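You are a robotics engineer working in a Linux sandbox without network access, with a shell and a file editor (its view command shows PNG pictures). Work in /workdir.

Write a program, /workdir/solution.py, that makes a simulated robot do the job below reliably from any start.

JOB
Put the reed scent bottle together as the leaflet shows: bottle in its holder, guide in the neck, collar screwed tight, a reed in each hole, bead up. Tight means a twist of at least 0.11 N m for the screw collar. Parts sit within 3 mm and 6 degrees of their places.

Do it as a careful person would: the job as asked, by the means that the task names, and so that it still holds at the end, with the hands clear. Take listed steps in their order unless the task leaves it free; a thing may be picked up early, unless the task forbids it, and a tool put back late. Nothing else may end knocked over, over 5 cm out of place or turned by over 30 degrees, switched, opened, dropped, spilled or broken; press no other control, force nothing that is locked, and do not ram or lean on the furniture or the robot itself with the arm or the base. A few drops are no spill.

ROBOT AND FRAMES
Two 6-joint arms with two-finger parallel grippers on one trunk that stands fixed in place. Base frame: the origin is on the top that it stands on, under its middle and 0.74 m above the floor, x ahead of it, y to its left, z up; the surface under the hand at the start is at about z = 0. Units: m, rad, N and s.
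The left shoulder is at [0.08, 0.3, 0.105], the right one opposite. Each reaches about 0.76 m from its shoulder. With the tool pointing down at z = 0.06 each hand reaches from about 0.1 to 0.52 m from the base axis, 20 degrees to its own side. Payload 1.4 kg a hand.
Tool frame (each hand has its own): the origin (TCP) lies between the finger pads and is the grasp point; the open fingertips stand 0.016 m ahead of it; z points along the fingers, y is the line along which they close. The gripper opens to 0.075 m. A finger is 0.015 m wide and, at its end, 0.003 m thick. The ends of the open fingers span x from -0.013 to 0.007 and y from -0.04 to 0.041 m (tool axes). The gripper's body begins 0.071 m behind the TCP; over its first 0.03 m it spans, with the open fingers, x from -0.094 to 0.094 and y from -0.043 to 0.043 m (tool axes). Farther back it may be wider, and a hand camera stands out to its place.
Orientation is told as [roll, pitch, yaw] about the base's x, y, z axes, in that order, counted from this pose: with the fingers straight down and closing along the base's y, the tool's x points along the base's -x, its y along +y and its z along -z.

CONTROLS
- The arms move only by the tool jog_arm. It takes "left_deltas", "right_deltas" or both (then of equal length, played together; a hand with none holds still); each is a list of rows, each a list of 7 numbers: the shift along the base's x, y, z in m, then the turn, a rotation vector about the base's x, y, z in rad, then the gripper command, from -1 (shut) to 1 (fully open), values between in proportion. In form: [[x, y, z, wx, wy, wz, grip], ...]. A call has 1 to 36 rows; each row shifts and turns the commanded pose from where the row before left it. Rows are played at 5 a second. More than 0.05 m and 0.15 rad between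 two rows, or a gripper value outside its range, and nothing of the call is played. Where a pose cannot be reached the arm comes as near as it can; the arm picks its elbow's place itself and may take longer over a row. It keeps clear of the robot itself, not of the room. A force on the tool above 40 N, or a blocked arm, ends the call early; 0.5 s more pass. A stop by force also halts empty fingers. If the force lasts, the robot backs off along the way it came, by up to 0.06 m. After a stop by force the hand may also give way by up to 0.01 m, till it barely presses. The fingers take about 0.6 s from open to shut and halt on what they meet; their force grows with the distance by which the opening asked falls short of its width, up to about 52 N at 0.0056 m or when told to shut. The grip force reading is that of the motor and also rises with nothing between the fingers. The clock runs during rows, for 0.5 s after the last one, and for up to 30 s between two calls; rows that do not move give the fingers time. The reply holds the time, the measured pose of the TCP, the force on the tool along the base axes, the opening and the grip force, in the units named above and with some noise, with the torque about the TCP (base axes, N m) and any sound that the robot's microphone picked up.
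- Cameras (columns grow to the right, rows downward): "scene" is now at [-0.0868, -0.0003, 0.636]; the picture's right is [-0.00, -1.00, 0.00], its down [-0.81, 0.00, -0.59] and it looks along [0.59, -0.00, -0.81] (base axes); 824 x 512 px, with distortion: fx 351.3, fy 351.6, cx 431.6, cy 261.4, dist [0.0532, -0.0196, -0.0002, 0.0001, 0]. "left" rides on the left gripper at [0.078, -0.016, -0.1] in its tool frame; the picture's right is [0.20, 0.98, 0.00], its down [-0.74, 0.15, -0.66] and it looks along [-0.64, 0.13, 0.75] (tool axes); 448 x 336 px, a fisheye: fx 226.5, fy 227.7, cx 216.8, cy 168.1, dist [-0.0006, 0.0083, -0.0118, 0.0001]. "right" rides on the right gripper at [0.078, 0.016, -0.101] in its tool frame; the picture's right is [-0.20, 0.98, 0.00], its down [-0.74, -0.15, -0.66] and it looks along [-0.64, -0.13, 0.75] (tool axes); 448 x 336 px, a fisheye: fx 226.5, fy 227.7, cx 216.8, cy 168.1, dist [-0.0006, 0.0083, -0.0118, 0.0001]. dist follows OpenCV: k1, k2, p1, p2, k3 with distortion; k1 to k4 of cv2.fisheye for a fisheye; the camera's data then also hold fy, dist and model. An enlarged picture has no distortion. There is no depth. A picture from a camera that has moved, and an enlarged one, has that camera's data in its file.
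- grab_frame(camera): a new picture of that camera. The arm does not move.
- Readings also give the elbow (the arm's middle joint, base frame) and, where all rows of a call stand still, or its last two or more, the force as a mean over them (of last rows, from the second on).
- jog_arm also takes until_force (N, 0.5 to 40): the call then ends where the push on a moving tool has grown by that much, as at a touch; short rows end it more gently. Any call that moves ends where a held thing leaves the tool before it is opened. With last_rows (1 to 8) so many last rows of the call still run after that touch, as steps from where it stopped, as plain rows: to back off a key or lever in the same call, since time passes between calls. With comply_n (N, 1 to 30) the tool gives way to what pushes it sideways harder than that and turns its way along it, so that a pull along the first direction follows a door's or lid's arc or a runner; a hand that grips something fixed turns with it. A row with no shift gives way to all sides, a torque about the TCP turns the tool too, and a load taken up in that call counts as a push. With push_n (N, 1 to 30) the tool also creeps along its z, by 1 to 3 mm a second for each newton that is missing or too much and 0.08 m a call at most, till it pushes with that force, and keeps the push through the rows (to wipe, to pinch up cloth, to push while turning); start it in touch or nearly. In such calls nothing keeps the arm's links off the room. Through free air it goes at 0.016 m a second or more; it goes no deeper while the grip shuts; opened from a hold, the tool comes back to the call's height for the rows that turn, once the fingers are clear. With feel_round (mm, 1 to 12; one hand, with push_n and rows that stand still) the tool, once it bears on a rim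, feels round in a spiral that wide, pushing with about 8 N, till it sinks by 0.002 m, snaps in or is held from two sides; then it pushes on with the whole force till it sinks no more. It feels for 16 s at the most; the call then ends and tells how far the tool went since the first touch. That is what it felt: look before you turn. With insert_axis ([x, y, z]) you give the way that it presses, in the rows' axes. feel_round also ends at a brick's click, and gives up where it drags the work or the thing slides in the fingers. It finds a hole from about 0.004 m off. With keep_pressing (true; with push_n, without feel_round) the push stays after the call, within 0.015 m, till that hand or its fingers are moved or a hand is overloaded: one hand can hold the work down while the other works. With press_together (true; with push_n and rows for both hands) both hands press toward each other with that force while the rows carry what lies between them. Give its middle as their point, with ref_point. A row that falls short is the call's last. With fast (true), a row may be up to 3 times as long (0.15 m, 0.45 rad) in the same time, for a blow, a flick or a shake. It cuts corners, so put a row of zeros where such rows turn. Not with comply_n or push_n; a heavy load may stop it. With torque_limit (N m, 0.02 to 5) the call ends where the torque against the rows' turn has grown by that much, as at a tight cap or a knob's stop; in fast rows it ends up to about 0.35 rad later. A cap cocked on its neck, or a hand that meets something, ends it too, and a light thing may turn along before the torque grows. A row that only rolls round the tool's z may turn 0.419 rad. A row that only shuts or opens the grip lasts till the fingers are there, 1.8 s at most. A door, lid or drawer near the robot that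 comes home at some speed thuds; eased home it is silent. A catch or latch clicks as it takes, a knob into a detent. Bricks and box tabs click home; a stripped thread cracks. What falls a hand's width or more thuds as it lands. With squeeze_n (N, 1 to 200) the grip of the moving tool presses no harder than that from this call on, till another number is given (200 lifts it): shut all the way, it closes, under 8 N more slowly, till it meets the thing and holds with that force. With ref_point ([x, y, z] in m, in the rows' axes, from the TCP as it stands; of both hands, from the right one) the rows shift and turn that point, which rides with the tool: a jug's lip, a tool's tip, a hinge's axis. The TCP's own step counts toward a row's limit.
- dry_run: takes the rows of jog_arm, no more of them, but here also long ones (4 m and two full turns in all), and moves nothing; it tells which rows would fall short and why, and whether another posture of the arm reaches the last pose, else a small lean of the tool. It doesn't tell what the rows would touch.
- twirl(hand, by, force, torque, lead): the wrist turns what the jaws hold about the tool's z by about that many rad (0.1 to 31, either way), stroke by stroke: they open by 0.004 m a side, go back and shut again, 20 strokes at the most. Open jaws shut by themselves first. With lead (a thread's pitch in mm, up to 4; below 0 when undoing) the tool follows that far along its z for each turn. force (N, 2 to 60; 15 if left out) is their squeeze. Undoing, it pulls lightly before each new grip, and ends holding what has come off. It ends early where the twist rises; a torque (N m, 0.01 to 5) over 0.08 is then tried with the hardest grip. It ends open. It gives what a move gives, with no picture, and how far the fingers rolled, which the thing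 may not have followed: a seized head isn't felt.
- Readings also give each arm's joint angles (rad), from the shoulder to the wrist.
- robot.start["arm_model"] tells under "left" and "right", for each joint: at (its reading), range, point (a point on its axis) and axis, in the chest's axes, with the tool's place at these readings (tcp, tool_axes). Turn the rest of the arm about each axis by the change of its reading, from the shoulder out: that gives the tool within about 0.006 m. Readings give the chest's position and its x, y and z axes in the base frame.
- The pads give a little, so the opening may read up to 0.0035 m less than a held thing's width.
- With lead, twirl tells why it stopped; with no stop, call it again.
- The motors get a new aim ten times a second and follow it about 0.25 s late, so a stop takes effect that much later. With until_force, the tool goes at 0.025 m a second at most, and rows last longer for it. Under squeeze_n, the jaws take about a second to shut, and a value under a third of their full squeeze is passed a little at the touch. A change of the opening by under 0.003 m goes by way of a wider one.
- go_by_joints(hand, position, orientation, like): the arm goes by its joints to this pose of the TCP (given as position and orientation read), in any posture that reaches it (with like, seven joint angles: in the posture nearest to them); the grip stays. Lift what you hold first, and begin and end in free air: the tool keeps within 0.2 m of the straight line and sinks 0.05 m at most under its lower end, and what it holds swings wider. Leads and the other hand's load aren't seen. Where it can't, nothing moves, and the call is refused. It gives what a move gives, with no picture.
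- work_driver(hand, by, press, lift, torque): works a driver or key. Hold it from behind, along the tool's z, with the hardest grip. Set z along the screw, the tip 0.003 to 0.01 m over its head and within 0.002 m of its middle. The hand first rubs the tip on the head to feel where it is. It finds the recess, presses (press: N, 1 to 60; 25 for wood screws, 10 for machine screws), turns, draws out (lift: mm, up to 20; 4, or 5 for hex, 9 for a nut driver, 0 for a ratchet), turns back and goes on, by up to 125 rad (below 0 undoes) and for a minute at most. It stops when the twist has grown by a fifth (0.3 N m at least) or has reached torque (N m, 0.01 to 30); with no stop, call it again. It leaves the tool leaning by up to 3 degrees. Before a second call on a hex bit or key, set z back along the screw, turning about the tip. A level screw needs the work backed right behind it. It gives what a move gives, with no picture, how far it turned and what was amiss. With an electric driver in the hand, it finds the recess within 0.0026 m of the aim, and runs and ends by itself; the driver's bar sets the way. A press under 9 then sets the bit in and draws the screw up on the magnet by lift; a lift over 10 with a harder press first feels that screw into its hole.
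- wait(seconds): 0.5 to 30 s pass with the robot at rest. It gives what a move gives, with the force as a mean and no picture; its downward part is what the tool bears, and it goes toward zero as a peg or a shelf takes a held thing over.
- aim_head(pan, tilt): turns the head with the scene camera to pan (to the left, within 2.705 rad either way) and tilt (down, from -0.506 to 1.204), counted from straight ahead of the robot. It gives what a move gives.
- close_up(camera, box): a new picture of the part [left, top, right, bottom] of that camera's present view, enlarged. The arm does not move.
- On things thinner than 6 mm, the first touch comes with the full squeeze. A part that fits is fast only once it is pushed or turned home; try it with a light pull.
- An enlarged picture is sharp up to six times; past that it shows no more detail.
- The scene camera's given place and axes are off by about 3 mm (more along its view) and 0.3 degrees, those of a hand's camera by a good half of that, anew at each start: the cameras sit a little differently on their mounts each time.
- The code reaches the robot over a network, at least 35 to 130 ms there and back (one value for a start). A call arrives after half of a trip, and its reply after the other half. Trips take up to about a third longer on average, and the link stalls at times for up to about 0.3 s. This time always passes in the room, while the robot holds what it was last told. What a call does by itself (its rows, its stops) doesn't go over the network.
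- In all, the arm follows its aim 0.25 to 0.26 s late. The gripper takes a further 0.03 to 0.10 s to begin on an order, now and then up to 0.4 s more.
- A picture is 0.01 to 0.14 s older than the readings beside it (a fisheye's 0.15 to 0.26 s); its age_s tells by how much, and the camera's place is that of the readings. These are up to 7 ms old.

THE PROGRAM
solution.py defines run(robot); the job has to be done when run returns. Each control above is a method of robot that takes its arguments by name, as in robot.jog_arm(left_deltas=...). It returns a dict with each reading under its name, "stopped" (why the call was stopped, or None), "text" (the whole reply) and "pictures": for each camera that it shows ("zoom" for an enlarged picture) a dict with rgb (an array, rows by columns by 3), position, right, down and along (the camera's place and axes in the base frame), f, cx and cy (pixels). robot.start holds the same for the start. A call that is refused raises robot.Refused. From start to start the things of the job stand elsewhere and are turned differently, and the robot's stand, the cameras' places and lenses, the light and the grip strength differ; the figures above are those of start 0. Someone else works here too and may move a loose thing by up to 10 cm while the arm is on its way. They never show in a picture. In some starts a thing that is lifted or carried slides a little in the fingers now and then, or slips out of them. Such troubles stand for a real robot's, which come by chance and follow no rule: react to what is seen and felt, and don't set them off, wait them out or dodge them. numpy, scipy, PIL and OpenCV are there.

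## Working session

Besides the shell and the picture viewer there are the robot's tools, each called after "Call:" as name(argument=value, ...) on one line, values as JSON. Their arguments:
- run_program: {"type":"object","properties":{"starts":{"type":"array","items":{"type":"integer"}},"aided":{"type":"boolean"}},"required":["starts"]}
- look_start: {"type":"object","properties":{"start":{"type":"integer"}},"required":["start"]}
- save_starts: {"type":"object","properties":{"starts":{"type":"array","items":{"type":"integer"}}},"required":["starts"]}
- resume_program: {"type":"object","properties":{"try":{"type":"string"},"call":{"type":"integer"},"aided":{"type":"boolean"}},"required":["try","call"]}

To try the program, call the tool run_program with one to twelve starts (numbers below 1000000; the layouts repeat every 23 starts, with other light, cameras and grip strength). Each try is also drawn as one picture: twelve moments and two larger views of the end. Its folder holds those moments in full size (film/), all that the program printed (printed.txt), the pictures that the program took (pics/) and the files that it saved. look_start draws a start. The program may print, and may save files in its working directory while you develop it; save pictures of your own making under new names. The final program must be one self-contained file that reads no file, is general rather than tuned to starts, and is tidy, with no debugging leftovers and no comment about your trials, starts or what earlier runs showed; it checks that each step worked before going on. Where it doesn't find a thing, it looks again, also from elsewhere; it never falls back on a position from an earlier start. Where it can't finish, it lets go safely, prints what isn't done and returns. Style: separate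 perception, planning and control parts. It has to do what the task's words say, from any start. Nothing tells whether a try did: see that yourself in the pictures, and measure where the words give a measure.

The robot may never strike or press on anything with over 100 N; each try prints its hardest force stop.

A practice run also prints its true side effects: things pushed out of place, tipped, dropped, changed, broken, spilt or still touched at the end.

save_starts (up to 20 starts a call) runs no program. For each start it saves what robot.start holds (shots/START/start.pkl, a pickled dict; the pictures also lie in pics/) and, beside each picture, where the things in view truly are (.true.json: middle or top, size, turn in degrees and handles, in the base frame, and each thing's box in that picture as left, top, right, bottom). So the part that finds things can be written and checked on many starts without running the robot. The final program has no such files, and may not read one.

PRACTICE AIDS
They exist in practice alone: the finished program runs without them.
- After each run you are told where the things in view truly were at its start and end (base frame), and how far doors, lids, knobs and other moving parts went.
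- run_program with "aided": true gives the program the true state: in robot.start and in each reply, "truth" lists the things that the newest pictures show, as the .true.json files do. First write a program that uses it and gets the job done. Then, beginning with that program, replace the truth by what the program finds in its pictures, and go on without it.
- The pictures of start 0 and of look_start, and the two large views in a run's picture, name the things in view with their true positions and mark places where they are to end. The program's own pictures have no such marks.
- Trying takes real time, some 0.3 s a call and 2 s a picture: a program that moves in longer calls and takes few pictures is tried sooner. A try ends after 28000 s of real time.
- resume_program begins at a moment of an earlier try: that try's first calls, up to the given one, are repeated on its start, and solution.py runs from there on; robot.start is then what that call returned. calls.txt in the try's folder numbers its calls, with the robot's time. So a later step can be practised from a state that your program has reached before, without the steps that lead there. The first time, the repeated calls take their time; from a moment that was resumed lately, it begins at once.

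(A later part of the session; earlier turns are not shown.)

```bash
cd /workdir; cat src/a_geometry.py src/b_watch.py
```

```text
"""Puts a reed scent bottle together: bottle, guide, collar, then five reeds.

The arms' readings are a few millimetres and degrees off, so every part is
measured in pictures against a model of its shape, and each picture of a hand
camera also corrects the model of that arm.

Parts of this file: geometry and shapes, perception, planning, control, the job.
Lengths are in metres and angles in radians; poses are 4 x 4 matrices.
"""
import heapq
import itertools
from contextlib import suppress
from dataclasses import dataclass, field

import cv2
import numpy as np
from scipy.spatial.distance import cdist
from scipy.spatial.transform import Rotation

# =============================================================================
# Geometry and shapes
# =============================================================================

X, Y, Z = np.eye(3)
DOWN = np.diag([-1.0, 1.0, -1.0])


class Trouble(Exception):
    """A step did not work out; the job may try it again."""


def rot(vector):
    return cv2.Rodrigues(np.asarray(vector, float).reshape(3))[0]


def rotvec(rotation):
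    return Rotation.from_matrix(rotation).as_rotvec()


def pose(position=(0, 0, 0), rotation=np.eye(3)):
    matrix = np.eye(4)
    matrix[:3, :3], matrix[:3, 3] = rotation, position
    return matrix


def upright(position, yaw=0.0):
    return pose(position, rot(yaw * Z))


def inv(matrix):
    return pose(-matrix[:3, :3].T @ matrix[:3, 3], matrix[:3, :3].T)


def apply(matrix, points):
    return np.asarray(points) @ matrix[:3, :3].T + matrix[:3, 3]


def shifted(matrix, shift):
    return pose(shift) @ matrix


def lifted(tool, lift):
    """The tool's pose raised in the plane between its fingers."""
    return shifted(tool, lift * unit(Z - tool[2, 1] * tool[:3, 1]))


def twisted(matrix, twist, centre):
    """The pose turned about a point by twist[3:] and shifted by twist[:3]."""
    turn = rot(twist[3:])
    return pose(centre + twist[:3] - turn @ centre, turn) @ matrix


def twist_between(start, end, centre):
    step = end @ inv(start)
    return np.r_[apply(step, centre) - centre, rotvec(step[:3, :3])]


def unit(vectors):
    return vectors / (np.linalg.norm(vectors, axis=-1, keepdims=True) + 1e-12)


def wrap(angle, period=2 * np.pi):
    return (angle + period / 2) % period - period / 2


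def heading(angle):
    return np.array([np.cos(angle), np.sin(angle), 0.0])


def azimuth(vector):
    return np.arctan2(vector[1], vector[0])


def lean_of(matrix):
    return np.arccos(np.clip(matrix[2, 2], -1, 1))


def lies(matrix):
    return lean_of(matrix) > np.pi / 4


def spread(across, up, lean, yaw):
    """Covariance of a twist, from its standard deviations."""
    return np.diag(np.square([across, across, up, lean, lean, yaw]))


def turned_spread(covariance, rotation):
    both = np.kron(np.eye(2), rotation)
    return both @ covariance @ both.T


@dataclass(frozen=True)
class Prism:
    """A rounded rectangle swept along z; a cylinder where it has no straight sides."""
    radius: float
    bottom: float
    top: float
    half_x: float = 0.0
    half_y: float = 0.0

    def distance(self, points):
        x = np.abs(points[..., 0]) - self.half_x
        y = np.abs(points[..., 1]) - self.half_y
        side = np.hypot(np.maximum(x, 0), np.maximum(y, 0)) - self.radius
        ends = np.maximum(self.bottom - points[..., 2], points[..., 2] - self.top)
        return np.hypot(np.maximum(side, 0), np.maximum(ends, 0)) + np.minimum(np.maximum(side, ends), 0)


# How the inside of an edge differs from its outside, as weights on a view's
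# channels: brightness, warmth, yellowness and the faint tint of the glass.
BRIGHTER = (1.0, 0, 0, 0)
DARKER = (-1.0, 0, 0, 0)
WARMER = (0, 2.0, 0, 0)
COOLER = (0, -2.0, 0, 0)
WOODEN = (0, 1.0, 1.0, 0)
PALE = (0.5, 1.0, 0, 0)
TINTED = (0, 0, 0, 2.0)
GLASS_YELLOWNESS = 0.17     # more than the table and the holder have


@dataclass(frozen=True)
class Ring:
    """A level edge; side tells which part of it shows: 'all', 'near' or 'far'."""
    radius: float
    z: float
    contrast: tuple
    side: str = 'all'
    half_x: float = 0.0
    half_y: float = 0.0
    centre: tuple = (0.0, 0.0)
    sunken: bool = False


@dataclass(frozen=True, eq=False)
class Shape:
    """A thing's body, the contrast of each prism's outline and its other edges."""
    name: str
    prisms: tuple
    outlines: tuple
    rings: tuple = ()
    period: float = 0.0         # turn after which it looks the same; 0 for a round thing
    colour: tuple = (0, 0, 0)   # brightness, warmth and yellowness over the table's

    @property
    def height(self):
        return max(prism.top for prism in self.prisms)

    @property
    def reach(self):
        return max(np.hypot(p.half_x, p.half_y) + p.radius for p in self.prisms)

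    def distance(self, points):
        return np.min([prism.distance(points) for prism in self.prisms], axis=0)


@dataclass(eq=False)
class Thing:
    shape: Shape
    pose: np.ndarray = field(repr=False)

    @property
    def position(self):
        return self.pose[:3, 3]

    @property
    def axis(self):
        return self.pose[:3, 2]

    @property
    def middle(self):
        return apply(self.pose, self.shape.height / 2 * Z)

    @property
    def yaw(self):
        return azimuth(self.pose[:3, 0])

    @property
    def hull(self):
        return apply(self.pose, hull_points(self.shape))

    def distance(self, points):
        return self.shape.distance(apply(inv(self.pose), points))

    def moved(self, step):
        return Thing(self.shape, step @ self.pose)

    def turned(self, angle):
        """The thing turned about the upright line through its middle."""
        return Thing(self.shape, twisted(self.pose, np.r_[0, 0, 0, angle * Z], self.middle))


def on_table(shape, place, on_side=False):
    """A thing that stands or lies on the table with its middle over a place."""
    if not on_side:
        return Thing(shape, upright(place))
    half_width = max(prism.half_y + prism.radius for prism in shape.prisms)
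    return Thing(shape, pose(place + half_width * Z + shape.height / 2 * Y, rot(np.pi / 2 * X)))


def hull_points(shape):
    """Points round a shape's surface."""
    ways = np.array([heading(angle) for angle in np.arange(8) * np.pi / 4])
    return np.vstack([np.sign(ways.round(6)) * [p.half_x, p.half_y, 0] + p.radius * ways + z * Z for p in shape.prisms
                      for z in np.linspace(p.bottom, p.top, 2 + int((p.top - p.bottom) / 0.03))])


REED_COUNT = 5
REED_PITCH = 0.034          # between the holes of the rack
REED_LENGTH = 0.161
BEAD_MIDDLE = 0.1533        # above the reed's tip
REED_SAG = 0.06             # in a rack that lies on its side
RACK_FLOOR = 0.008
SOCKET_FLOOR = 0.012
SOCKET_REACH = 0.0256       # from its middle to its walls
BOTTLE_FLOOR = 0.006
GUIDE_FLANGE = (0.0095, 0.012)
HOLES = np.array([0.01045 * heading(k * 2 * np.pi / REED_COUNT) + 0.022 * Z for k in range(REED_COUNT)])
LEAFLET_LEAN = 0.52

HOLDER = Shape(
    'holder', (Prism(0.008, 0.0026, 0.032, 0.052, 0.052),), (PALE,),
    (Ring(0.008, 0.032, BRIGHTER, 'near', 0.052, 0.052),
     Ring(0.003, 0.0302, DARKER, 'all', 0.0226, 0.0226, sunken=True)),
    np.pi / 2, (0.56, 0.31, 0.05))
BOTTLE = Shape(
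    'bottle', (Prism(0.005, 0.0006, 0.0678, 0.020, 0.020), Prism(0.004, 0.0678, 0.071, 0.0175, 0.0175),
               Prism(0.0187, 0.071, 0.085), Prism(0.0177, 0.085, 0.088)), (TINTED, None, TINTED, TINTED),
    (), np.pi / 2, (0.08, 0.29, 0.24))
GUIDE = Shape(
    'guide', (Prism(0.0126, 0, 0.002), Prism(0.0146, 0.002, GUIDE_FLANGE[0]), Prism(0.0185, *GUIDE_FLANGE),
              Prism(0.0155, GUIDE_FLANGE[1], 0.022)), (None, None, PALE, None),
    (Ring(0.0155, 0.022, BRIGHTER),)
    + tuple(Ring(0.00427, 0.022, DARKER, centre=tuple(hole[:2])) for hole in HOLES)
    + tuple(Ring(0.0026, 0.0204, DARKER, 'far', centre=tuple(hole[:2]), sunken=True) for hole in HOLES),
    2 * np.pi / REED_COUNT, (0.55, 0.28, 0.02))
COLLAR = Shape(
    'collar', (Prism(0.02445, 0.001, 0.0174), Prism(0.0229, 0.0174, 0.019)), (WARMER, WARMER),
    (Ring(0.02445, 0.0174, BRIGHTER, 'near'), Ring(0.0162, 0.019, DARKER, 'far'), Ring(0.0162, 0.019, COOLER, 'near')),
    0.0, (-0.25, 0.52, 0.22))
RACK = Shape(
    'rack', (Prism(0.005, 0, 0.044, 0.085, 0.025),), (WOODEN,),
    (Ring(0.005, 0.044, BRIGHTER, 'near', 0.085, 0.025),), np.pi, (0.25, 0.44, 0.30))
REED = Shape(
    'reed', (Prism(0.0022, 0, 0.1456), Prism(0.003, 0.1456, 0.1485), Prism(0.0054, 0.1485, 0.158),
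             Prism(0.003, 0.158, REED_LENGTH)), (DARKER, None, WOODEN, WOODEN), (), 0.0, (0.3, 0.44, 0.30))
LEAFLET = Shape('leaflet', (Prism(0.002, 0, 0.303, 0.0, 0.208),), (WARMER,), (), 2 * np.pi, (0.5, 0.31, 0.07))


@dataclass(frozen=True, eq=False)
class Part:
    """How a part is held, and how it goes into its place."""
    shape: Shape
    width: float        # between the fingers
    slimmest: float     # the opening under which it is not held any more
    opening: float      # of the fingers as they come down round it
    tip_height: float   # of the fingertips over its foot
    reach: float        # from the TCP on to its axis
    squeeze: float
    seat: float         # height of its foot once it is set in place
    rim: float          # how far over its seat the close fit begins
    clear: float        # how far over its seat it is clear of what is there

    @property
    def depth(self):
        """How far the fingertips reach down from its top."""
        return self.shape.height - self.tip_height

    def grip(self, tilt):
        """The tool's pose in the frame of the part."""
        height = self.tip_height + (0.016 - self.reach) * np.cos(tilt) + 0.006 * abs(np.sin(tilt))
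        return pose(height * Z, rot(-tilt * Y) @ DOWN) @ pose(-self.reach * Z)


NECK_TOP = SOCKET_FLOOR + BOTTLE.height
THREAD_PITCH = 0.003
THREAD_TURN = 4 * np.pi     # from the collar's seat till it is tight
THREAD_DEPTH = THREAD_PITCH * THREAD_TURN / (2 * np.pi)
THE_BOTTLE = Part(BOTTLE, 0.050, 0.045, 0.075, 0.040, 0.004, 45, SOCKET_FLOOR, 0.018, 0.020)
THE_GUIDE = Part(GUIDE, 0.031, 0.026, 0.052, 0.014, 0.0115, 20, NECK_TOP - GUIDE_FLANGE[0], 0.008, 0.0095)
THE_COLLAR = Part(COLLAR, 0.049, 0.044, 0.068, 0.005, 0.0115, 25, NECK_TOP - 0.0055, 0.007, 0.018)
A_REED = Part(REED, 0.011, 0.002, 0.028, 0.1455, 0.008, 8, SOCKET_FLOOR + BOTTLE_FLOOR, 0.0955, 0.0955)
PARTS = (THE_BOTTLE, THE_GUIDE, THE_COLLAR)
PART_OF = {part.shape: part for part in (*PARTS, A_REED)}


class World:
    """What is known of the things."""

    def __init__(self):
        self.things = {}        # by shape, where each was last seen
        self.assembled = []     # the shapes that are in place
        self.reeds = []         # those still to be fetched
        self.placed = {}        # the reeds in the guide, by the number of their hole
        self.table_sides = -0.4, 0.4    # in y; a wall may stand beyond them

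    def __getitem__(self, shape):
        return self.things[shape]

    def others(self, *left_out):
        things = [*self.things.values(), *self.reeds, *self.placed.values()]
        return [thing for thing in things if thing not in left_out and thing.shape not in left_out]

    def note(self, seen):
        """Takes in where a thing is seen; what is in the holder or the guide goes along with it."""
        shape, before = seen.shape, self.things.get(seen.shape)
        if before is not None and (shape is HOLDER or shape is GUIDE and GUIDE in self.assembled):
            seen = Thing(shape, upright([*seen.position[:2], before.position[2]],
                                        before.yaw + wrap(seen.yaw - before.yaw, shape.period)))
            step = seen.pose @ inv(before.pose)
            self.things.update({inner: self[inner].moved(step) for inner in self.assembled if shape is HOLDER})
            self.placed = {hole: reed.moved(step) for hole, reed in self.placed.items()}
        self.things[shape] = seen

    @property
    def guide_top(self):
        return apply(self[GUIDE].pose, GUIDE.height * Z)

    def hole(self, number):
        return apply(self[GUIDE].pose, HOLES[number])

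    def reed_in(self, number):
        return Thing(REED, upright([*self.hole(number)[:2], A_REED.seat]))

    def is_racked(self, reed):
        return self[RACK].distance(apply(reed.pose, 0.015 * Z)) < 0

    def is_on_table(self, shape):
        """Whether a part was last seen away from the holder."""
        return shape in self.things and np.hypot(*(self[shape].middle - self[HOLDER].middle)[:2]) > 0.04


# How far things may lie from where they are believed to be.
FIXED = spread(0.0002, 0.0002, 0.001, 0.001)
STANDING = spread(0.001, 0.0002, 0.001, 0.01)
SIGHTED = spread(0.003, 0.0003, 0.002, 0.1)
FIRST_SIGHTED = spread(0.005, 0.007, 0.002, 0.1)    # while the head camera's height is still in doubt
LOOSE = spread(0.004, 0.0007, 0.004, 0.08)
ASKEW = spread(0.004, 0.003, 0.04, 0.08)
SEATED = spread(0.0005, 0.003, 0.02, 0.03)
AS_GRIPPED = np.diag(np.square([0.0005, 0.0006, 0.0005, 0.005, 0.006, 0.008]))
SLID = np.diag(np.square([0.004, 0.0006, 0.004, 0.005, 0.1, 0.008]))
SUNK = np.diag(np.square([0.0014, 0.0005, 0.0014, 0.005, 0.025, 0.008]))
IN_RACK = spread(0.003, 0.001, 0.02, 0.02)
IN_GUIDE = spread(0.0005, 0.0001, 0.025, 0.001)
AS_DRAWN = spread(0.0025, 0.003, 0.035, 0.001)
AS_MEASURED = spread(0.0012, 0.0002, 0.01, 0.001)
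SWUNG = np.diag(np.square([0.003, 0.002, 0.003, 0.03, 0.15, 0.03]))


class Observer:
    """Looks through the cameras, and keeps the world and the arms' models up to date."""

    def __init__(self, robot, hands, world):
        self.robot, self.hands, self.world = robot, hands, world
        self.head, self.head_aim = Camera(robot, 'scene'), None
        self.anchor = np.eye(4)     # sets right the views of the hand that watches the guide

    # ---- From the head ------------------------------------------------------

    def from_head(self, points=None, margin=0.02):
        view = self.head.wide() if points is None else self.head.close_up(points, margin)
        return view.hide([part for hand in self.hands for part in hand.parts()])

    def overview(self, pan=0.0, tilt=1.0):
        if self.head_aim != (pan, tilt):
            self.robot.aim_head(pan=pan, tilt=tilt)
            self.head_aim = pan, tilt
        return self.from_head()

    def look_at_room(self):
        wide = self.overview()
        self.world.table_sides = table_sides(wide, self.world.table_sides)
        leaflet = find_leaflet(wide)
        if leaflet is not None:
            self.world.note(leaflet)

    def closer_looks(self, shape, wide, missing):
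        """Measures a thing wherever a wide view may show it. Yields each enlarged view, the thing and its fit."""
        world = self.world
        others = [] if shape is HOLDER else world.others(REED, *missing)
        prior = SIGHTED if HOLDER in world.things else FIRST_SIGHTED
        for on_side in (False, True) if shape in (BOTTLE, RACK) else (False,):
            for thing in sightings(wide, shape, on_side, world.things.get(LEAFLET), others):
                view = self.from_head(thing.hull)
                yield view, *fit_any_yaw(view, thing, prior, others)
        if shape is BOTTLE:
            view = self.from_head(world[HOLDER].hull, 0.06)
            yield view, *fit_askew(view, world[HOLDER], world.others(HOLDER, *missing))

    def find(self, shape, wide, missing):
        """Looks for a thing, and tells whether it is found."""
        quality, best = 0.55, None
        for view, seen, fit in self.closer_looks(shape, wide, missing):
            dbg('find', shape.name, 'lies' * int(lies(seen.pose)), seen.middle * 1000, 'q %.2f' % fit.quality) if seen else None
            if fit.quality > quality and (shape is not BOTTLE or shows_glass(view, seen)):
                quality, best = fit.quality, seen
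            if quality > 0.75:
                break
        if best is not None:
            self.world.note(best)
        return best is not None

    def find_reeds(self):
        """Adds the reeds that show in the rack to those known. Tells whether all reeds are now accounted for."""
        world, found = self.world, []
        for rack in [world[RACK]] + [world[RACK].turned(np.pi)] * int(lies(world[RACK].pose)):
            with suppress(Trouble):
                view = self.from_head(np.vstack([rack.hull, rack.hull + 0.125 * rack.axis]), 0.01)
                found.append((reeds_in_rack(view, rack), rack))
        reeds, rack = max(found, key=lambda pair: len(pair[0]), default=([], None))
        if len(reeds) > len(world.reeds):
            world.note(rack)
        world.reeds += [reed for reed in reeds if all(known.distance(reed.middle) > 0.012 for known in world.reeds)]
        dbg('reeds', len(reeds), len(world.reeds))
        return len(world.reeds) + len(world.placed) + sum(hand.load is not None for hand in self.hands) >= REED_COUNT

    def level_head(self):
        """Sets the head camera's height by the known size of the holder."""
        holder = self.world[HOLDER]
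        fit = fit_things([self.from_head(holder.hull)], [holder], spread(0.006, 0.006, 0.003, 0.01))
        seen = Thing(HOLDER, fit.moved(holder.pose)) if fit.quality > 0.6 else holder
        self.head.correction = shifted(self.head.correction, -seen.position[2] * Z)
        self.world.things[HOLDER] = Thing(HOLDER, upright(seen.position * [1, 1, 0], seen.yaw))

    def holder_is_near(self):
        """Measures the holder again, if it is near where it was last seen."""
        holder = self.world.things.get(HOLDER)
        fit = NO_FIT if holder is None else fit_things([self.from_head(holder.hull)], [holder], LOOSE, self.world.others(HOLDER))
        if fit.quality > 0.7:
            self.world.note(Thing(HOLDER, fit.moved(holder.pose)))
        return fit.quality > 0.7

    def height_in_place(self, shape, height):
        """Measures a part that should be in the holder. Gives how far from a height it sits."""
        thing = Thing(shape, self.world[HOLDER].pose @ pose(height * Z))
        view, others = self.from_head(thing.hull, 0.015), self.world.others(shape)
        if shape is GUIDE:
            thing, fit = fit_any_yaw(view, thing, SEATED, others)
        else:
            fit = fit_things([view], [thing], SEATED, others)
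            thing = Thing(shape, fit.moved(thing.pose))
        if fit.quality < 0.6:
            return np.inf
        self.world.note(thing)
        return abs(thing.position[2] - height) + 0.02 * lean_of(thing.pose)

    # ---- From a hand --------------------------------------------------------

    def register(self, hand, view, things, slack, least_quality=0.45):
        """Corrects the arm's model by things in its camera's view. Gives the step to where they are seen."""
        prior = 1.5 * hand.model.doubt(hand.joints, things[0].middle) + slack
        others = self.world.others(*(thing.shape for thing in things)) + ([hand.held] if hand.load else [])
        fit = fit_things([view], things, prior, others)
        if fit.quality < least_quality:
            raise Trouble(f'the {hand.side} camera does not show the {things[0].shape.name} where it was')
        before = hand.model.camera(hand.joints)
        hand.model.learn_camera(hand.joints, fit, prior)
        correction = hand.model.camera(hand.joints) @ inv(before)
        view.pose = correction @ view.pose
        return correction @ fit.moved(np.eye(4))

    def look_at_fixture(self, hand, shape):
        """Corrects the arm's model by the holder or the rack."""
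        thing = self.world[shape]
        self.register(hand, hand.close_up(thing.hull, 0.03), [thing], FIXED if shape is HOLDER else STANDING)

    def look_at_part(self, hand, shape, is_first_look):
        """Measures a part that is about to be taken; one that rests on the holder may lean any way."""
        thing = self.world[shape]
        slack = ASKEW if self.world[HOLDER].distance(thing.hull).min() < 0.008 else LOOSE
        margin, least_quality = (0.02, 0.62) if is_first_look else (0.01, 0.4)
        self.world.note(thing.moved(self.register(hand, hand.close_up(thing.hull, margin), [thing], slack, least_quality)))

    def measure_load(self, hand, view, afresh=False):
        """Finds where the held thing sits in the fingers; of the faint glass, only a clear slide counts later on."""
        def fitted(prior, drop=0.0, search=False):
            thing = hand.held.moved(pose(-drop * Z))
            fit = fit_things([view], [thing], turned_spread(prior, hand.tool[:3, :3]), search=search)
            return fit, fit.moved(thing.pose)

        shape = hand.load.shape
        firm, moved = fitted(AS_GRIPPED), [fitted(SLID, search=True)]
        if shape is BOTTLE and firm[0].quality < 0.75:
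            moved += [fitted(SUNK, drop) for drop in np.arange(0.009, 0.031, 0.003)]
        moved = max(moved, key=lambda pair: pair[0].found)
        has_slid = moved[0].found > 1.2 * firm[0].found + 4
        fit, seen = moved if has_slid else firm
        if afresh or shape is not BOTTLE or (has_slid and fit.quality > 0.5):
            if fit.quality < 0.3:
                raise Trouble(f'the {shape.name} is not in the fingers as it was')
            hand.load = Thing(shape, inv(hand.tool) @ seen)

    def look_at_holder(self, hand, load_shows=True):
        """Measures the holder and the load in one view. Gives the holder as seen."""
        holder = self.world[HOLDER]
        view = hand.close_up(np.vstack([holder.hull, hand.held.hull]), 0.005)
        holder = holder.moved(self.register(hand, view, [holder], STANDING))
        if load_shows:
            self.measure_load(hand, view)
        return holder

    def look_at_collar(self, hand):
        """Measures the collar on the neck against the holder. Gives its place as the hand sees it."""
        holder, collar = self.world[HOLDER], self.world[COLLAR]
        view = hand.close_up(np.vstack([holder.hull, collar.hull]), 0.005)
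        step = self.register(hand, view, [holder], STANDING)
        others = [thing.moved(step) for thing in self.world.others(COLLAR)]
        fit = fit_things([view], [collar.moved(step)], spread(0.0006, 0.001, 0.005, 0.01), others)
        if fit.quality < 0.5:
            raise Trouble('the collar is not on the neck')
        seen = fit.moved(step @ collar.pose)
        self.world.note(Thing(COLLAR, inv(step) @ seen))
        return seen[:3, 3]

    def look_at_reed(self, hand, reed):
        """Measures a reed that is about to be taken, by its stem and then by its bead."""
        view, others = hand.close_up(reed.hull, 0.02), self.world.others(reed)
        stem = fit_stem([view], reed, IN_RACK, others)
        if stem.quality > 0.5:
            reed.pose = stem.moved(reed.pose)
        bead = fit_bead(view, reed, stem.covariance if stem.quality > 0.5 else IN_RACK, others)
        dbg('  bead q %.2f' % bead.quality, bead.twist * 1000)
        if bead.quality > 0.45:
            reed.pose = bead.moved(reed.pose)
        elif stem.quality <= 0.5:
            raise Trouble('the reed is not where it was')

    # ---- From the head and a watching hand ------------------------------------

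    def begin_watch(self, watcher):
        """Finds where a hand that has come to watch the guide truly is."""
        things = [self.world[shape] for shape in (HOLDER, COLLAR, GUIDE)]
        view = watcher.close_up(np.vstack([thing.hull for thing in things]), 0.03).hide(watcher.other.parts())
        self.anchor = inv(self.register(watcher, view, things, FIXED))

    def guide_in(self, view, doubt_of_height):
        """The guide as a view shows it; it has some play under the collar, and turns as reeds go in."""
        guide, prior = self.world[GUIDE], spread(0.001, doubt_of_height, 0.001, 0.08)
        hiding = self.world.others(GUIDE) + [hand.held for hand in self.hands if hand.load]
        fit = fit_things([view], [guide], prior, hiding)
        seen = Thing(GUIDE, fit.moved(guide.pose))
        if fit.quality < 0.85:
            seen, fit = max((seen, fit), fit_any_yaw(view, guide, prior, hiding), key=lambda pair: pair[1].found)
        if fit.quality < 0.55:
            raise Trouble('the guide is not where it was')
        return seen

    def views_of_guide(self, watcher, points):
        """Views of the guide, of the reeds in it and of some points, from the head and from a hand."""
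        column = self.world.guide_top + np.array([[0, 0, 0.01], [0, 0, 0.085]])
        points = np.vstack([points, column, self.world[COLLAR].hull])
        from_head, from_hand = self.from_head(points, 0.014), watcher.close_up(apply(inv(self.anchor), points), 0.014)
        from_hand.pose = self.anchor @ from_hand.pose
        from_hand.hide(watcher.other.parts())
        self.world.note(self.guide_in(from_head, 0.0001))
        from_hand.pose = shifted(from_hand.pose, self.world[GUIDE].position - self.guide_in(from_hand, 0.0005).position)
        return from_head, from_hand

    def _take_in_stem(self, hand, fit):
        if fit.quality < 0.3 or fit.found < 20:
            raise Trouble('the held reed is not to be seen')
        hand.load = Thing(REED, inv(hand.tool) @ fit.moved(hand.held.pose))

    def measure_reed_beside(self, hand):
        """Finds from two sides where the reed held beside the guide is, even if it has swung in the fingers.

        Gives the views; they tell its stem from those of the others later on.
        """
        def measure(prior, swing):
            held = hand.held
            points = apply(held.pose, [[0, 0, -0.008], [0, 0, 0.135]])
            points = np.vstack([points, points[0] + np.outer([-swing, swing], np.cross(hand.tool[:3, 1], held.axis)),
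                                [*self.world.guide_top[:2], points[1, 2]]])
            views = self.views_of_guide(hand.other, points)
            return views, fit_stem(views, held, prior, self.world.others(), tip_shows=not swing)

        views, fit = measure(AS_DRAWN, 0.0)
        if fit.quality < 0.5:
            swung = measure(turned_spread(SWUNG, hand.tool[:3, :3]), 0.05)[1]
            if swung.quality > fit.quality + 0.2:
                self._take_in_stem(hand, swung)
                views, fit = measure(AS_DRAWN, 0.0)
        self._take_in_stem(hand, fit)
        return views

    def measure_reed_over(self, hand, earlier):
        """Finds from two sides where the reed held over the guide, or in it, is."""
        views = self.views_of_guide(hand.other, apply(hand.held.pose, [[0, 0, -0.008], [0, 0, 0.12]]))
        self._take_in_stem(hand, fit_stem(views, hand.held, AS_MEASURED, self.world.others(REED), earlier))

    def look_at_hole(self, watcher, number, earlier):
        """Gives the reed that has come into a hole since some earlier views, or None, and whether it stands proud."""
        views = self.views_of_guide(watcher, self.world.guide_top + 0.085 * Z)
        reed, solids, pivot = self.world.reed_in(number), self.world.others(REED), self.world.guide_top[2] - A_REED.seat
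        prior, showing = IN_GUIDE, []
        for view, before in zip(views, earlier):
            fit = fit_stem([view], reed, prior, solids, [before], pivot)
            if fit.quality > 0.6:
                reed.pose, prior = fit.moved(reed.pose), fit.covariance
                showing.append(view)
        return (reed, any(stands_proud(view, reed) for view in showing)) if showing else (None, False)
```

```bash
cd /workdir; cat src/e_job.py
```

```text
# =============================================================================
# The job
# =============================================================================

TRIES = 5
FIRM, TIGHT = 0.2, 0.3      # N m as read, with the wrist's friction in it


def is_tight(twists):
    """Whether the twists read so far show the collar to be tight: a high one, or a run of firm ones."""
    return max(twists, default=0) > TIGHT or sum(twist > FIRM for twist in twists) >= 6


class Job:
    """The steps of the leaflet, each checked, and tried again after a trouble."""

    def __init__(self, robot):
        self.troubles = Trouble, robot.Refused
        self.hands = left, right = Hand(robot, 'left'), Hand(robot, 'right')
        left.other, right.other = right, left
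        self.world = World()
        self.observer = Observer(robot, self.hands, self.world)
        self.planner = Planner(self.hands, self.world)
        self.calibrated = set()
        self.turn_left, self.tightened = THREAD_TURN, False
        self.lookout, self.lookout_flaws = None, 0.0    # the hand that stands watching the guide
        self.doubts = []

    # ---- Getting about ------------------------------------------------------

    def travel(self, hand, joints):
        """Goes to a posture; a watching arm that is in the way is parked first."""
        if joints is None:
            raise Trouble(f'the {hand.side} arm cannot reach that far')
        if self.lookout is hand.other and self.planner.space(hand, load=hand.load).gap_to_other_arm(joints) < 0.04:
            self.park(hand.other)
        try:
            way = self.planner.way(hand, joints)
        except Trouble:
            if self.lookout is not hand.other:
                raise
            self.park(hand.other)
            way = self.planner.way(hand, joints)
        hand.follow(way, 0.11 if hand.load else 0.16, rest=3)

    def park(self, hand):
        if self.lookout is hand:
            self.lookout = None
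        if not hand.is_parked:
            self.travel(hand, hand.parked)
        hand.regain_aim()

    def calibrate(self, hand, shape=HOLDER):
        """Learns an arm's errors from two looks at the holder or the rack, unless that is done."""
        if (hand, shape) in self.calibrated:
            return
        hand.open_to(WIDEST)
        for joints in self.planner.two_looks(hand, self.world[shape]):
            self.travel(hand, joints)
            self.observer.look_at_fixture(hand, shape)
        self.calibrated.add((hand, shape))

    # ---- Finding things -----------------------------------------------------

    def look_around(self, is_seen):
        """Tries to see something in a wide view, if need be with the head turned and an arm moved away."""
        if is_seen(self.observer.overview()):
            return True
        for hand in self.hands[::-1]:
            try:
                if is_seen(self.observer.overview(0.6 * hand.model.sign, 1.1)):
                    return True
                with suppress(Trouble):
                    self.travel(hand, hand.mirrored(LEANING))
                if is_seen(self.observer.overview(0.5 * hand.model.sign, 1.0)):
                    return True
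            finally:
                self.observer.overview()
                self.park(hand)
        return False

    def survey(self, *shapes):
        missing = list(shapes)

        def all_seen(wide):
            for shape in list(missing):
                if self.observer.find(shape, wide, missing):
                    missing.remove(shape)
            return not missing

        if not self.look_around(all_seen):
            raise Trouble(f'the {missing[0].name} is not to be seen')

    def survey_reeds(self):
        self.world.reeds = []
        self.look_around(lambda wide: self.observer.find_reeds())

    def follow_holder(self):
        if not self.observer.holder_is_near():
            self.survey(HOLDER)

    def make_room(self):
        """Takes the arms out of the head's view, as far aside as the room allows."""
        for hand in self.hands:
            hand.rise()
        self.observer.look_at_room()
        for hand in self.hands:
            hand.parked = self.planner.plan_parking(hand)
            self.park(hand)

    def first_survey(self):
        self.observer.look_at_room()
        self.survey(HOLDER)
        self.observer.level_head()
        self.survey(RACK, BOTTLE, GUIDE, COLLAR)
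        self.survey_reeds()

    # ---- Bottle, guide and collar ---------------------------------------------

    def take_hold(self, hand, thing):
        """Shuts the fingers on a thing that lies between them."""
        part = PART_OF[thing.shape]
        hand.grip(part.squeeze)
        if abs(hand.opening + 0.001 - part.width) > 0.003:
            raise Trouble(f'the fingers did not close on the {part.shape.name} as they should')
        hand.load = between_pads(thing.moved(inv(hand.tool)))

    def pick(self, hand, part, tilt, yaw):
        def grasp():
            return held_frame(self.world[part.shape], yaw) @ part.grip(tilt)

        hand.open_to(part.opening)
        self.travel(hand, hand.model.joints_for(hand.model.raised(grasp(), part.depth + 0.034, part.depth + 0.015)))
        for lift in (min(part.depth + 0.004, 0.02), 0):
            self.observer.look_at_part(hand, part.shape, is_first_look=lift > 0)
            hand.glide(lifted(grasp(), lift))
        hand.line_up(grasp(), np.zeros(3), [0.0012, 0.0012, 0.0007, 0.025, 0.025, 0.03])
        self.take_hold(hand, self.world[part.shape])
        del self.world.things[part.shape]
        as_taken = hand.load
        hand.glide(shifted(hand.tool, 0.045 * Z))
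        self.observer.measure_load(hand, hand.close_up(hand.held.hull, 0.008), afresh=True)
        if np.linalg.norm(hand.load.middle - as_taken.middle) > 0.012:
            self.lay_down(hand)
            raise Trouble(f'the {part.shape.name} has slid in the fingers')

    def let_go(self, hand, thing):
        """Opens the fingers and rises from the held thing, which is left as given."""
        part, hand.load = PART_OF[thing.shape], None
        if part is A_REED:
            self.world.reeds.append(thing)
        else:
            self.world.note(thing)
        hand.open_to(part.width + 0.016)
        hand.glide(hand.model.raised(hand.tool, part.depth + 0.014))

    def lay_down(self, hand):
        """Lowers the held thing straight onto the table and lets go."""
        for height, speed in ((0.008, 0.06), (-0.005, 0.025)):
            lowest = min(hand.held.hull[:, 2].min(), hand.fingertip[2] - 0.008)
            hand.glide(shifted(hand.tool, (height - lowest) * Z), speed, touching=height < 0)
        self.let_go(hand, hand.held)

    def set_down(self, hand, stop, yaw):
        """Leaves the held thing at a place on the table."""
        self.travel(hand, hand.model.joints_for(shifted(held_frame(stop, yaw) @ grip_of(hand.load), 0.035 * Z)))
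        self.lay_down(hand)

    def put(self, hand, part, yaw):
        """Lowers the held part into its place and lets go."""
        holder = self.world[HOLDER]

        def tool_at(lift):
            place = apply(holder.pose, (part.seat + lift) * Z)
            held_yaw = hand.load.moved(tool_holding(hand.load, place, yaw)).yaw
            return tool_holding(hand.load, place, yaw + (wrap(holder.yaw - held_yaw, np.pi / 2) if part is THE_BOTTLE else 0))

        self.travel(hand, hand.model.joints_for(tool_at(part.clear + 0.018)))
        holder = self.observer.look_at_holder(hand)
        hover = max(0.005, 0.4 * part.rim)
        hand.glide(tool_at(part.rim + hover))
        tolerance = [0.0006, 0.0006, 0.0016, 0.015, 0.015, 0.015 if part is THE_BOTTLE else 0.2]
        for _ in range(6):
            holder = self.observer.look_at_holder(hand)
            if not hand.line_up(tool_at(part.rim), hand.load.position, tolerance, hover):
                break
        hand.dip(hand.load.position, holder.position[2] + part.seat + part.rim - 0.005, tries=2)
        hand.glide(tool_at(-0.003), 0.025, touching=True)
        holder = self.observer.look_at_holder(hand, load_shows=part is not THE_BOTTLE)
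        miss = apply(inv(holder.pose), hand.held.position) - part.seat * Z
        dbg('seen at', miss * 1000)
        if np.linalg.norm(miss) > part.rim / 2:
            raise Trouble(f'the {part.shape.name} did not go home')
        self.let_go(hand, hand.held.moved(self.world[HOLDER].pose @ inv(holder.pose)))

    def fit_part(self, part):
        """Puts the bottle, the guide or the collar in its place."""
        for _ in range(5):
            miss = np.inf if self.world.is_on_table(part.shape) else self.observer.height_in_place(part.shape, part.seat)
            if miss < 0.0022:
                self.world.assembled.append(part.shape)
                return
            if miss == np.inf:
                self.survey(part.shape)
            plan = self.planner.plan_transfer(part)
            dbg(part.shape.name, plan.hand.side, plan.tilt, plan.take_yaw, plan.put_yaw, plan.stop and plan.stop.middle * 1000)
            self.calibrate(plan.hand)
            self.pick(plan.hand, part, plan.tilt, plan.take_yaw)
            if plan.stop is None:
                self.put(plan.hand, part, plan.put_yaw)
            else:
                self.set_down(plan.hand, plan.stop, plan.put_yaw)
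            self.park(plan.hand)
        raise Trouble(f'the {part.shape.name} does not sit in its place')

    # ---- Screwing the collar tight ----------------------------------------------

    def find_collar(self, hand):
        """The collar's place for the hand; its height also checks how far it is still to be turned."""
        place = self.observer.look_at_collar(hand)
        by_height = THREAD_TURN * (1 + (self.world[COLLAR].position[2] - THE_COLLAR.seat) / THREAD_DEPTH)
        dbg('turn left', self.turn_left, 'by height', by_height)
        self.turn_left = np.clip(self.turn_left, by_height - 1.6, by_height + 1.6)
        return place

    def tighten(self):
        """Screws the collar down in long strokes, then in small steps till the twist says that it is tight."""
        hand, tilt, first, last = self.planner.plan_strokes()
        dbg('strokes', hand.side, tilt, first, last)
        grip, yaw = THE_COLLAR.grip(tilt), (first + last) / 2
        self.calibrate(hand)
        hand.open_to(THE_COLLAR.opening)
        self.travel(hand, hand.model.joints_for(hand.model.raised(upright(self.world[COLLAR].position, yaw) @ grip, 0.04)))
        place = self.find_collar(hand)
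        hand.glide(upright(place, yaw) @ grip)
        twists = []
        while not is_tight(twists):
            start = min(first, max(last + self.turn_left + 0.8, (first + last) / 2))
            hand.swing(upright(place, yaw) @ grip, place, start - yaw)
            place, yaw = self.find_collar(hand), start
            hand.line_up(upright(place, yaw) @ grip, np.zeros(3), [0.001, 0.001, 0.0013, 0.025, 0.025, 0.03])
            hand.grip(THE_COLLAR.squeeze)
            while not is_tight(twists) and yaw - last > 0.03:
                if len(twists) > 50:
                    raise Trouble('the collar does not get tight')
                turn = min(max(self.turn_left - 0.15, 0.04), yaw - last)
                sink = THREAD_PITCH * turn / (2 * np.pi) * Z
                hand.swing(upright(place, yaw) @ grip, place, -turn, -sink, touching=True)
                place, yaw = place - sink, yaw - turn
                twists.append(hand.torque[2])
                self.turn_left -= turn
                dbg('  turned %.2f left %.2f twist %.2f' % (turn, self.turn_left, twists[-1]))
            self.world.note(Thing(COLLAR, upright([*self.world[COLLAR].position[:2], place[2]])))
            hand.open_to(THE_COLLAR.opening)
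        hand.glide(hand.model.raised(hand.tool, 0.04))
        self.park(hand)
        self.follow_holder()
        if self.observer.height_in_place(COLLAR, THE_COLLAR.seat - THREAD_DEPTH) > 0.0018:
            raise Trouble('the collar is stiff but not down')
        self.tightened = True

    # ---- Reeds --------------------------------------------------------------

    def prepare_reeds(self):
        """Measures the guide's holes and the reeds in the rack."""
        if self.observer.height_in_place(GUIDE, THE_GUIDE.seat) > 0.0022:
            raise Trouble('the guide does not show in the neck')
        self.survey(RACK)
        self.survey_reeds()

    def take_reed(self):
        """Takes a reed by its bead and draws it out of the rack. Gives the hand that holds it."""
        hand, reed, tilt, yaw = self.planner.plan_reed(self.observer.head.lens.eye)
        if self.lookout is not hand.other:
            self.lookout = None
            self.park(hand.other)
        dbg('reed', hand.side, tilt, yaw, reed.position * 1000)
        self.calibrate(hand)
        self.calibrate(hand, RACK)
        hand.open_to(A_REED.opening)

        def grasp():
            return held_frame(reed, yaw) @ A_REED.grip(tilt)

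        self.travel(hand, hand.model.joints_for(shifted(grasp(), 0.04 * Z)))
        self.observer.look_at_reed(hand, reed)
        hand.glide(shifted(grasp(), 0.018 * Z))
        hand.glide(grasp(), 0.04)
        hand.line_up(grasp(), np.zeros(3), [0.0015, 0.0015, 0.0012, 0.025, 0.025, 0.04])
        self.take_hold(hand, reed)
        self.world.reeds.remove(reed)
        taken_at = hand.tool
        for step in self.planner.way_out(reed):
            hand.glide(step @ taken_at, 0.05, touching=True)
            dbg('  drawn', twist_between(hand.tool, step @ taken_at, hand.tool[:3, 3]) * 1000)
        return hand

    def bring_reed(self, hand):
        """Takes the held reed to beside the guide and the other hand to where it can watch. Gives the plan."""
        watcher = hand.other
        tolerated = self.lookout_flaws + 1 if self.lookout is watcher else -np.inf
        plan = self.planner.plan_insertion(hand, self.observer.head.lens.eye, tolerated)
        dbg('  hole', plan.hole, 'yaw %.2f' % plan.yaw, 'flaws %.2f' % plan.flaws, (plan.stage - self.world.guide_top) * 1000)
        lookout = watcher.joints if plan.lookout is None else plan.lookout
        self.travel(hand, hand.model.joints_for(tool_holding(hand.load, plan.stage, plan.yaw)))
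        if plan.lookout is not None or self.lookout is not watcher:
            watcher.open_to(WIDEST)
            self.travel(watcher, lookout)
            self.observer.begin_watch(watcher)
            self.lookout, self.lookout_flaws = watcher, plan.flaws
        return plan

    def enter_hole(self, hand, plan, earlier):
        """Brings the held reed's tip over its hole and a little way into it."""
        def tool_at(height):
            return tool_holding(hand.load, [*self.world.hole(plan.hole)[:2], height], plan.yaw)

        top = self.world.guide_top[2]
        hand.glide(tool_holding(hand.load, plan.stage, plan.yaw))
        for _ in range(3):
            hand.glide(tool_at(top + 0.011), 0.04)
            for _ in range(8):
                self.observer.measure_reed_over(hand, earlier)
                if not hand.line_up(tool_at(top), hand.load.position, [0.0008, 0.0008, 0.002, 0.02, 0.02, 0.2], 0.008, 4):
                    break
            for tries in (1, 2):
                hand.dip(hand.load.position, top - 0.009, tries)
                self.observer.measure_reed_over(hand, earlier)
                miss = apply(inv(hand.held.pose), self.world.hole(plan.hole))
                dbg('  in hole', miss * 1000, 'lean %.3f' % lean_of(hand.held.pose))
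                if np.hypot(*miss[:2]) > 0.0022:
                    break
                if miss[2] > 0.005:
                    return
            dbg('Trouble: missed once')
            hand.glide(shifted(hand.tool, (top + 0.011 - hand.held.position[2]) * Z), 0.04, touching=True)
        raise Trouble('the reed missed its hole')

    def lower_reed(self, hand, plan):
        """Lowers a reed that has entered its hole as far as the other beads leave room for the fingers."""
        height = A_REED.seat + max(REED_LENGTH + 0.003 - (hand.fingertip - hand.held.position)[2], 0)
        tool = tool_holding(hand.load, [*self.world.hole(plan.hole)[:2], height], plan.yaw)
        self.world.placed[plan.hole], hand.load = self.world.reed_in(plan.hole), None
        hand.glide(tool, 0.04, touching=True)

    def settle_reed(self, hand, number, earlier):
        """Checks that a reed has gone down its hole, and taps it where its bead may have caught on the others."""
        for taps in range(3):
            seen, is_proud = self.observer.look_at_hole(hand.other, number, earlier)
            if seen is not None:
                self.world.placed[number] = seen
            if number not in self.world.placed:
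                raise Trouble('the reed has fallen beside its hole')
            if not is_proud and (seen is not None or taps):
                return
            dbg('Trouble: proud', seen is not None)
            hand.open_to(0.004)
            top, fingertip = apply(self.world.placed[number].pose, REED_LENGTH * Z), apply(inv(hand.tool), hand.fingertip)
            hand.glide(shifted(hand.tool, top + 0.03 * Z - hand.fingertip))
            hand.dip(fingertip, top[2] + 0.002)
            hand.glide(shifted(hand.tool, 0.04 * Z))
        self.doubts.append('one reed was not seen to go all the way down')

    def place_reed(self):
        hand = next((hand for hand in self.hands if hand.load), None) or self.take_reed()
        plan = self.bring_reed(hand)
        earlier = self.observer.measure_reed_beside(hand)
        try:
            self.enter_hole(hand, plan, earlier)
            self.lower_reed(hand, plan)
        except Trouble as trouble:
            if hand.load:
                raise
            print(f'Trouble: {trouble}.')
        hand.open_to(A_REED.opening)
        hand.glide(shifted(hand.tool, 0.04 * Z))
        hand.regain_aim()
        self.settle_reed(hand, plan.hole, earlier)

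    # ---- Troubles -----------------------------------------------------------

    def worker_first(self):
        return sorted(self.hands, key=lambda hand: hand is self.lookout)

    def withdraw(self, hand, keep_reed=True):
        """Takes a hand up from its work and parks it, having left on the table what it holds."""
        if hand.load is None and hand.command == -1:
            hand.open_to(hand.opening + 0.016)
        if not hand.is_parked:
            with suppress(Trouble):
                hand.glide(self.planner.plan_rise(hand), touching=True)
            hand.regain_aim()
        if hand.load and not (keep_reed and hand.load.shape is REED):
            self.set_down(hand, *self.planner.plan_rest(hand))
        self.park(hand)

    def recover(self):
        """Clears the view and finds again whatever may have been moved."""
        for hand in self.worker_first():
            self.withdraw(hand)
        self.follow_holder()
        self.survey(RACK, *(part.shape for part in PARTS if part.shape not in self.world.assembled
                            and self.observer.height_in_place(part.shape, part.seat) == np.inf))
        self.survey_reeds()

    def persist(self, step, *arguments):
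        for count in range(TRIES):
            self.planner.whim = 1.5 * max(count - 1, 0)
            try:
                if count:
                    self.recover()
                return step(*arguments)
            except self.troubles as trouble:
                print(f'Trouble: {trouble}.')
        raise Trouble(f'{TRIES} tries in a row went wrong')

    def assemble(self):
        self.make_room()
        self.persist(self.first_survey)
        for part in PARTS:
            self.persist(self.fit_part, part)
        self.persist(self.tighten)
        self.persist(self.prepare_reeds)
        while len(self.world.placed) < REED_COUNT:
            self.persist(self.place_reed)

    def clear_hands(self):
        """Leaves on the table whatever is still held, and parks both arms."""
        for hand in self.worker_first() * 2:
            with suppress(*self.troubles):
                self.withdraw(hand, keep_reed=False)

    def report(self):
        undone = [f'the {part.shape.name} is not in place' for part in PARTS if part.shape not in self.world.assembled]
        if not self.tightened:
            undone.append('the collar is not tight')
        if len(self.world.placed) < REED_COUNT:
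            undone.append(f'the guide holds only {len(self.world.placed)} of the {REED_COUNT} reeds')
        undone += [f'the {hand.side} hand still holds the {hand.load.shape.name}' for hand in self.hands if hand.load]
        print(f'Not done: {"; ".join(undone)}.' if undone else 'Done: the reed scent bottle is put together.')
        for doubt in self.doubts:
            print(f'Not sure: {doubt}.')


def run(robot):
    job = Job(robot)
    try:
        job.assemble()
    except job.troubles as trouble:
        print(f'Giving up: {trouble}.')
    finally:
        job.clear_hands()
        job.report()
```

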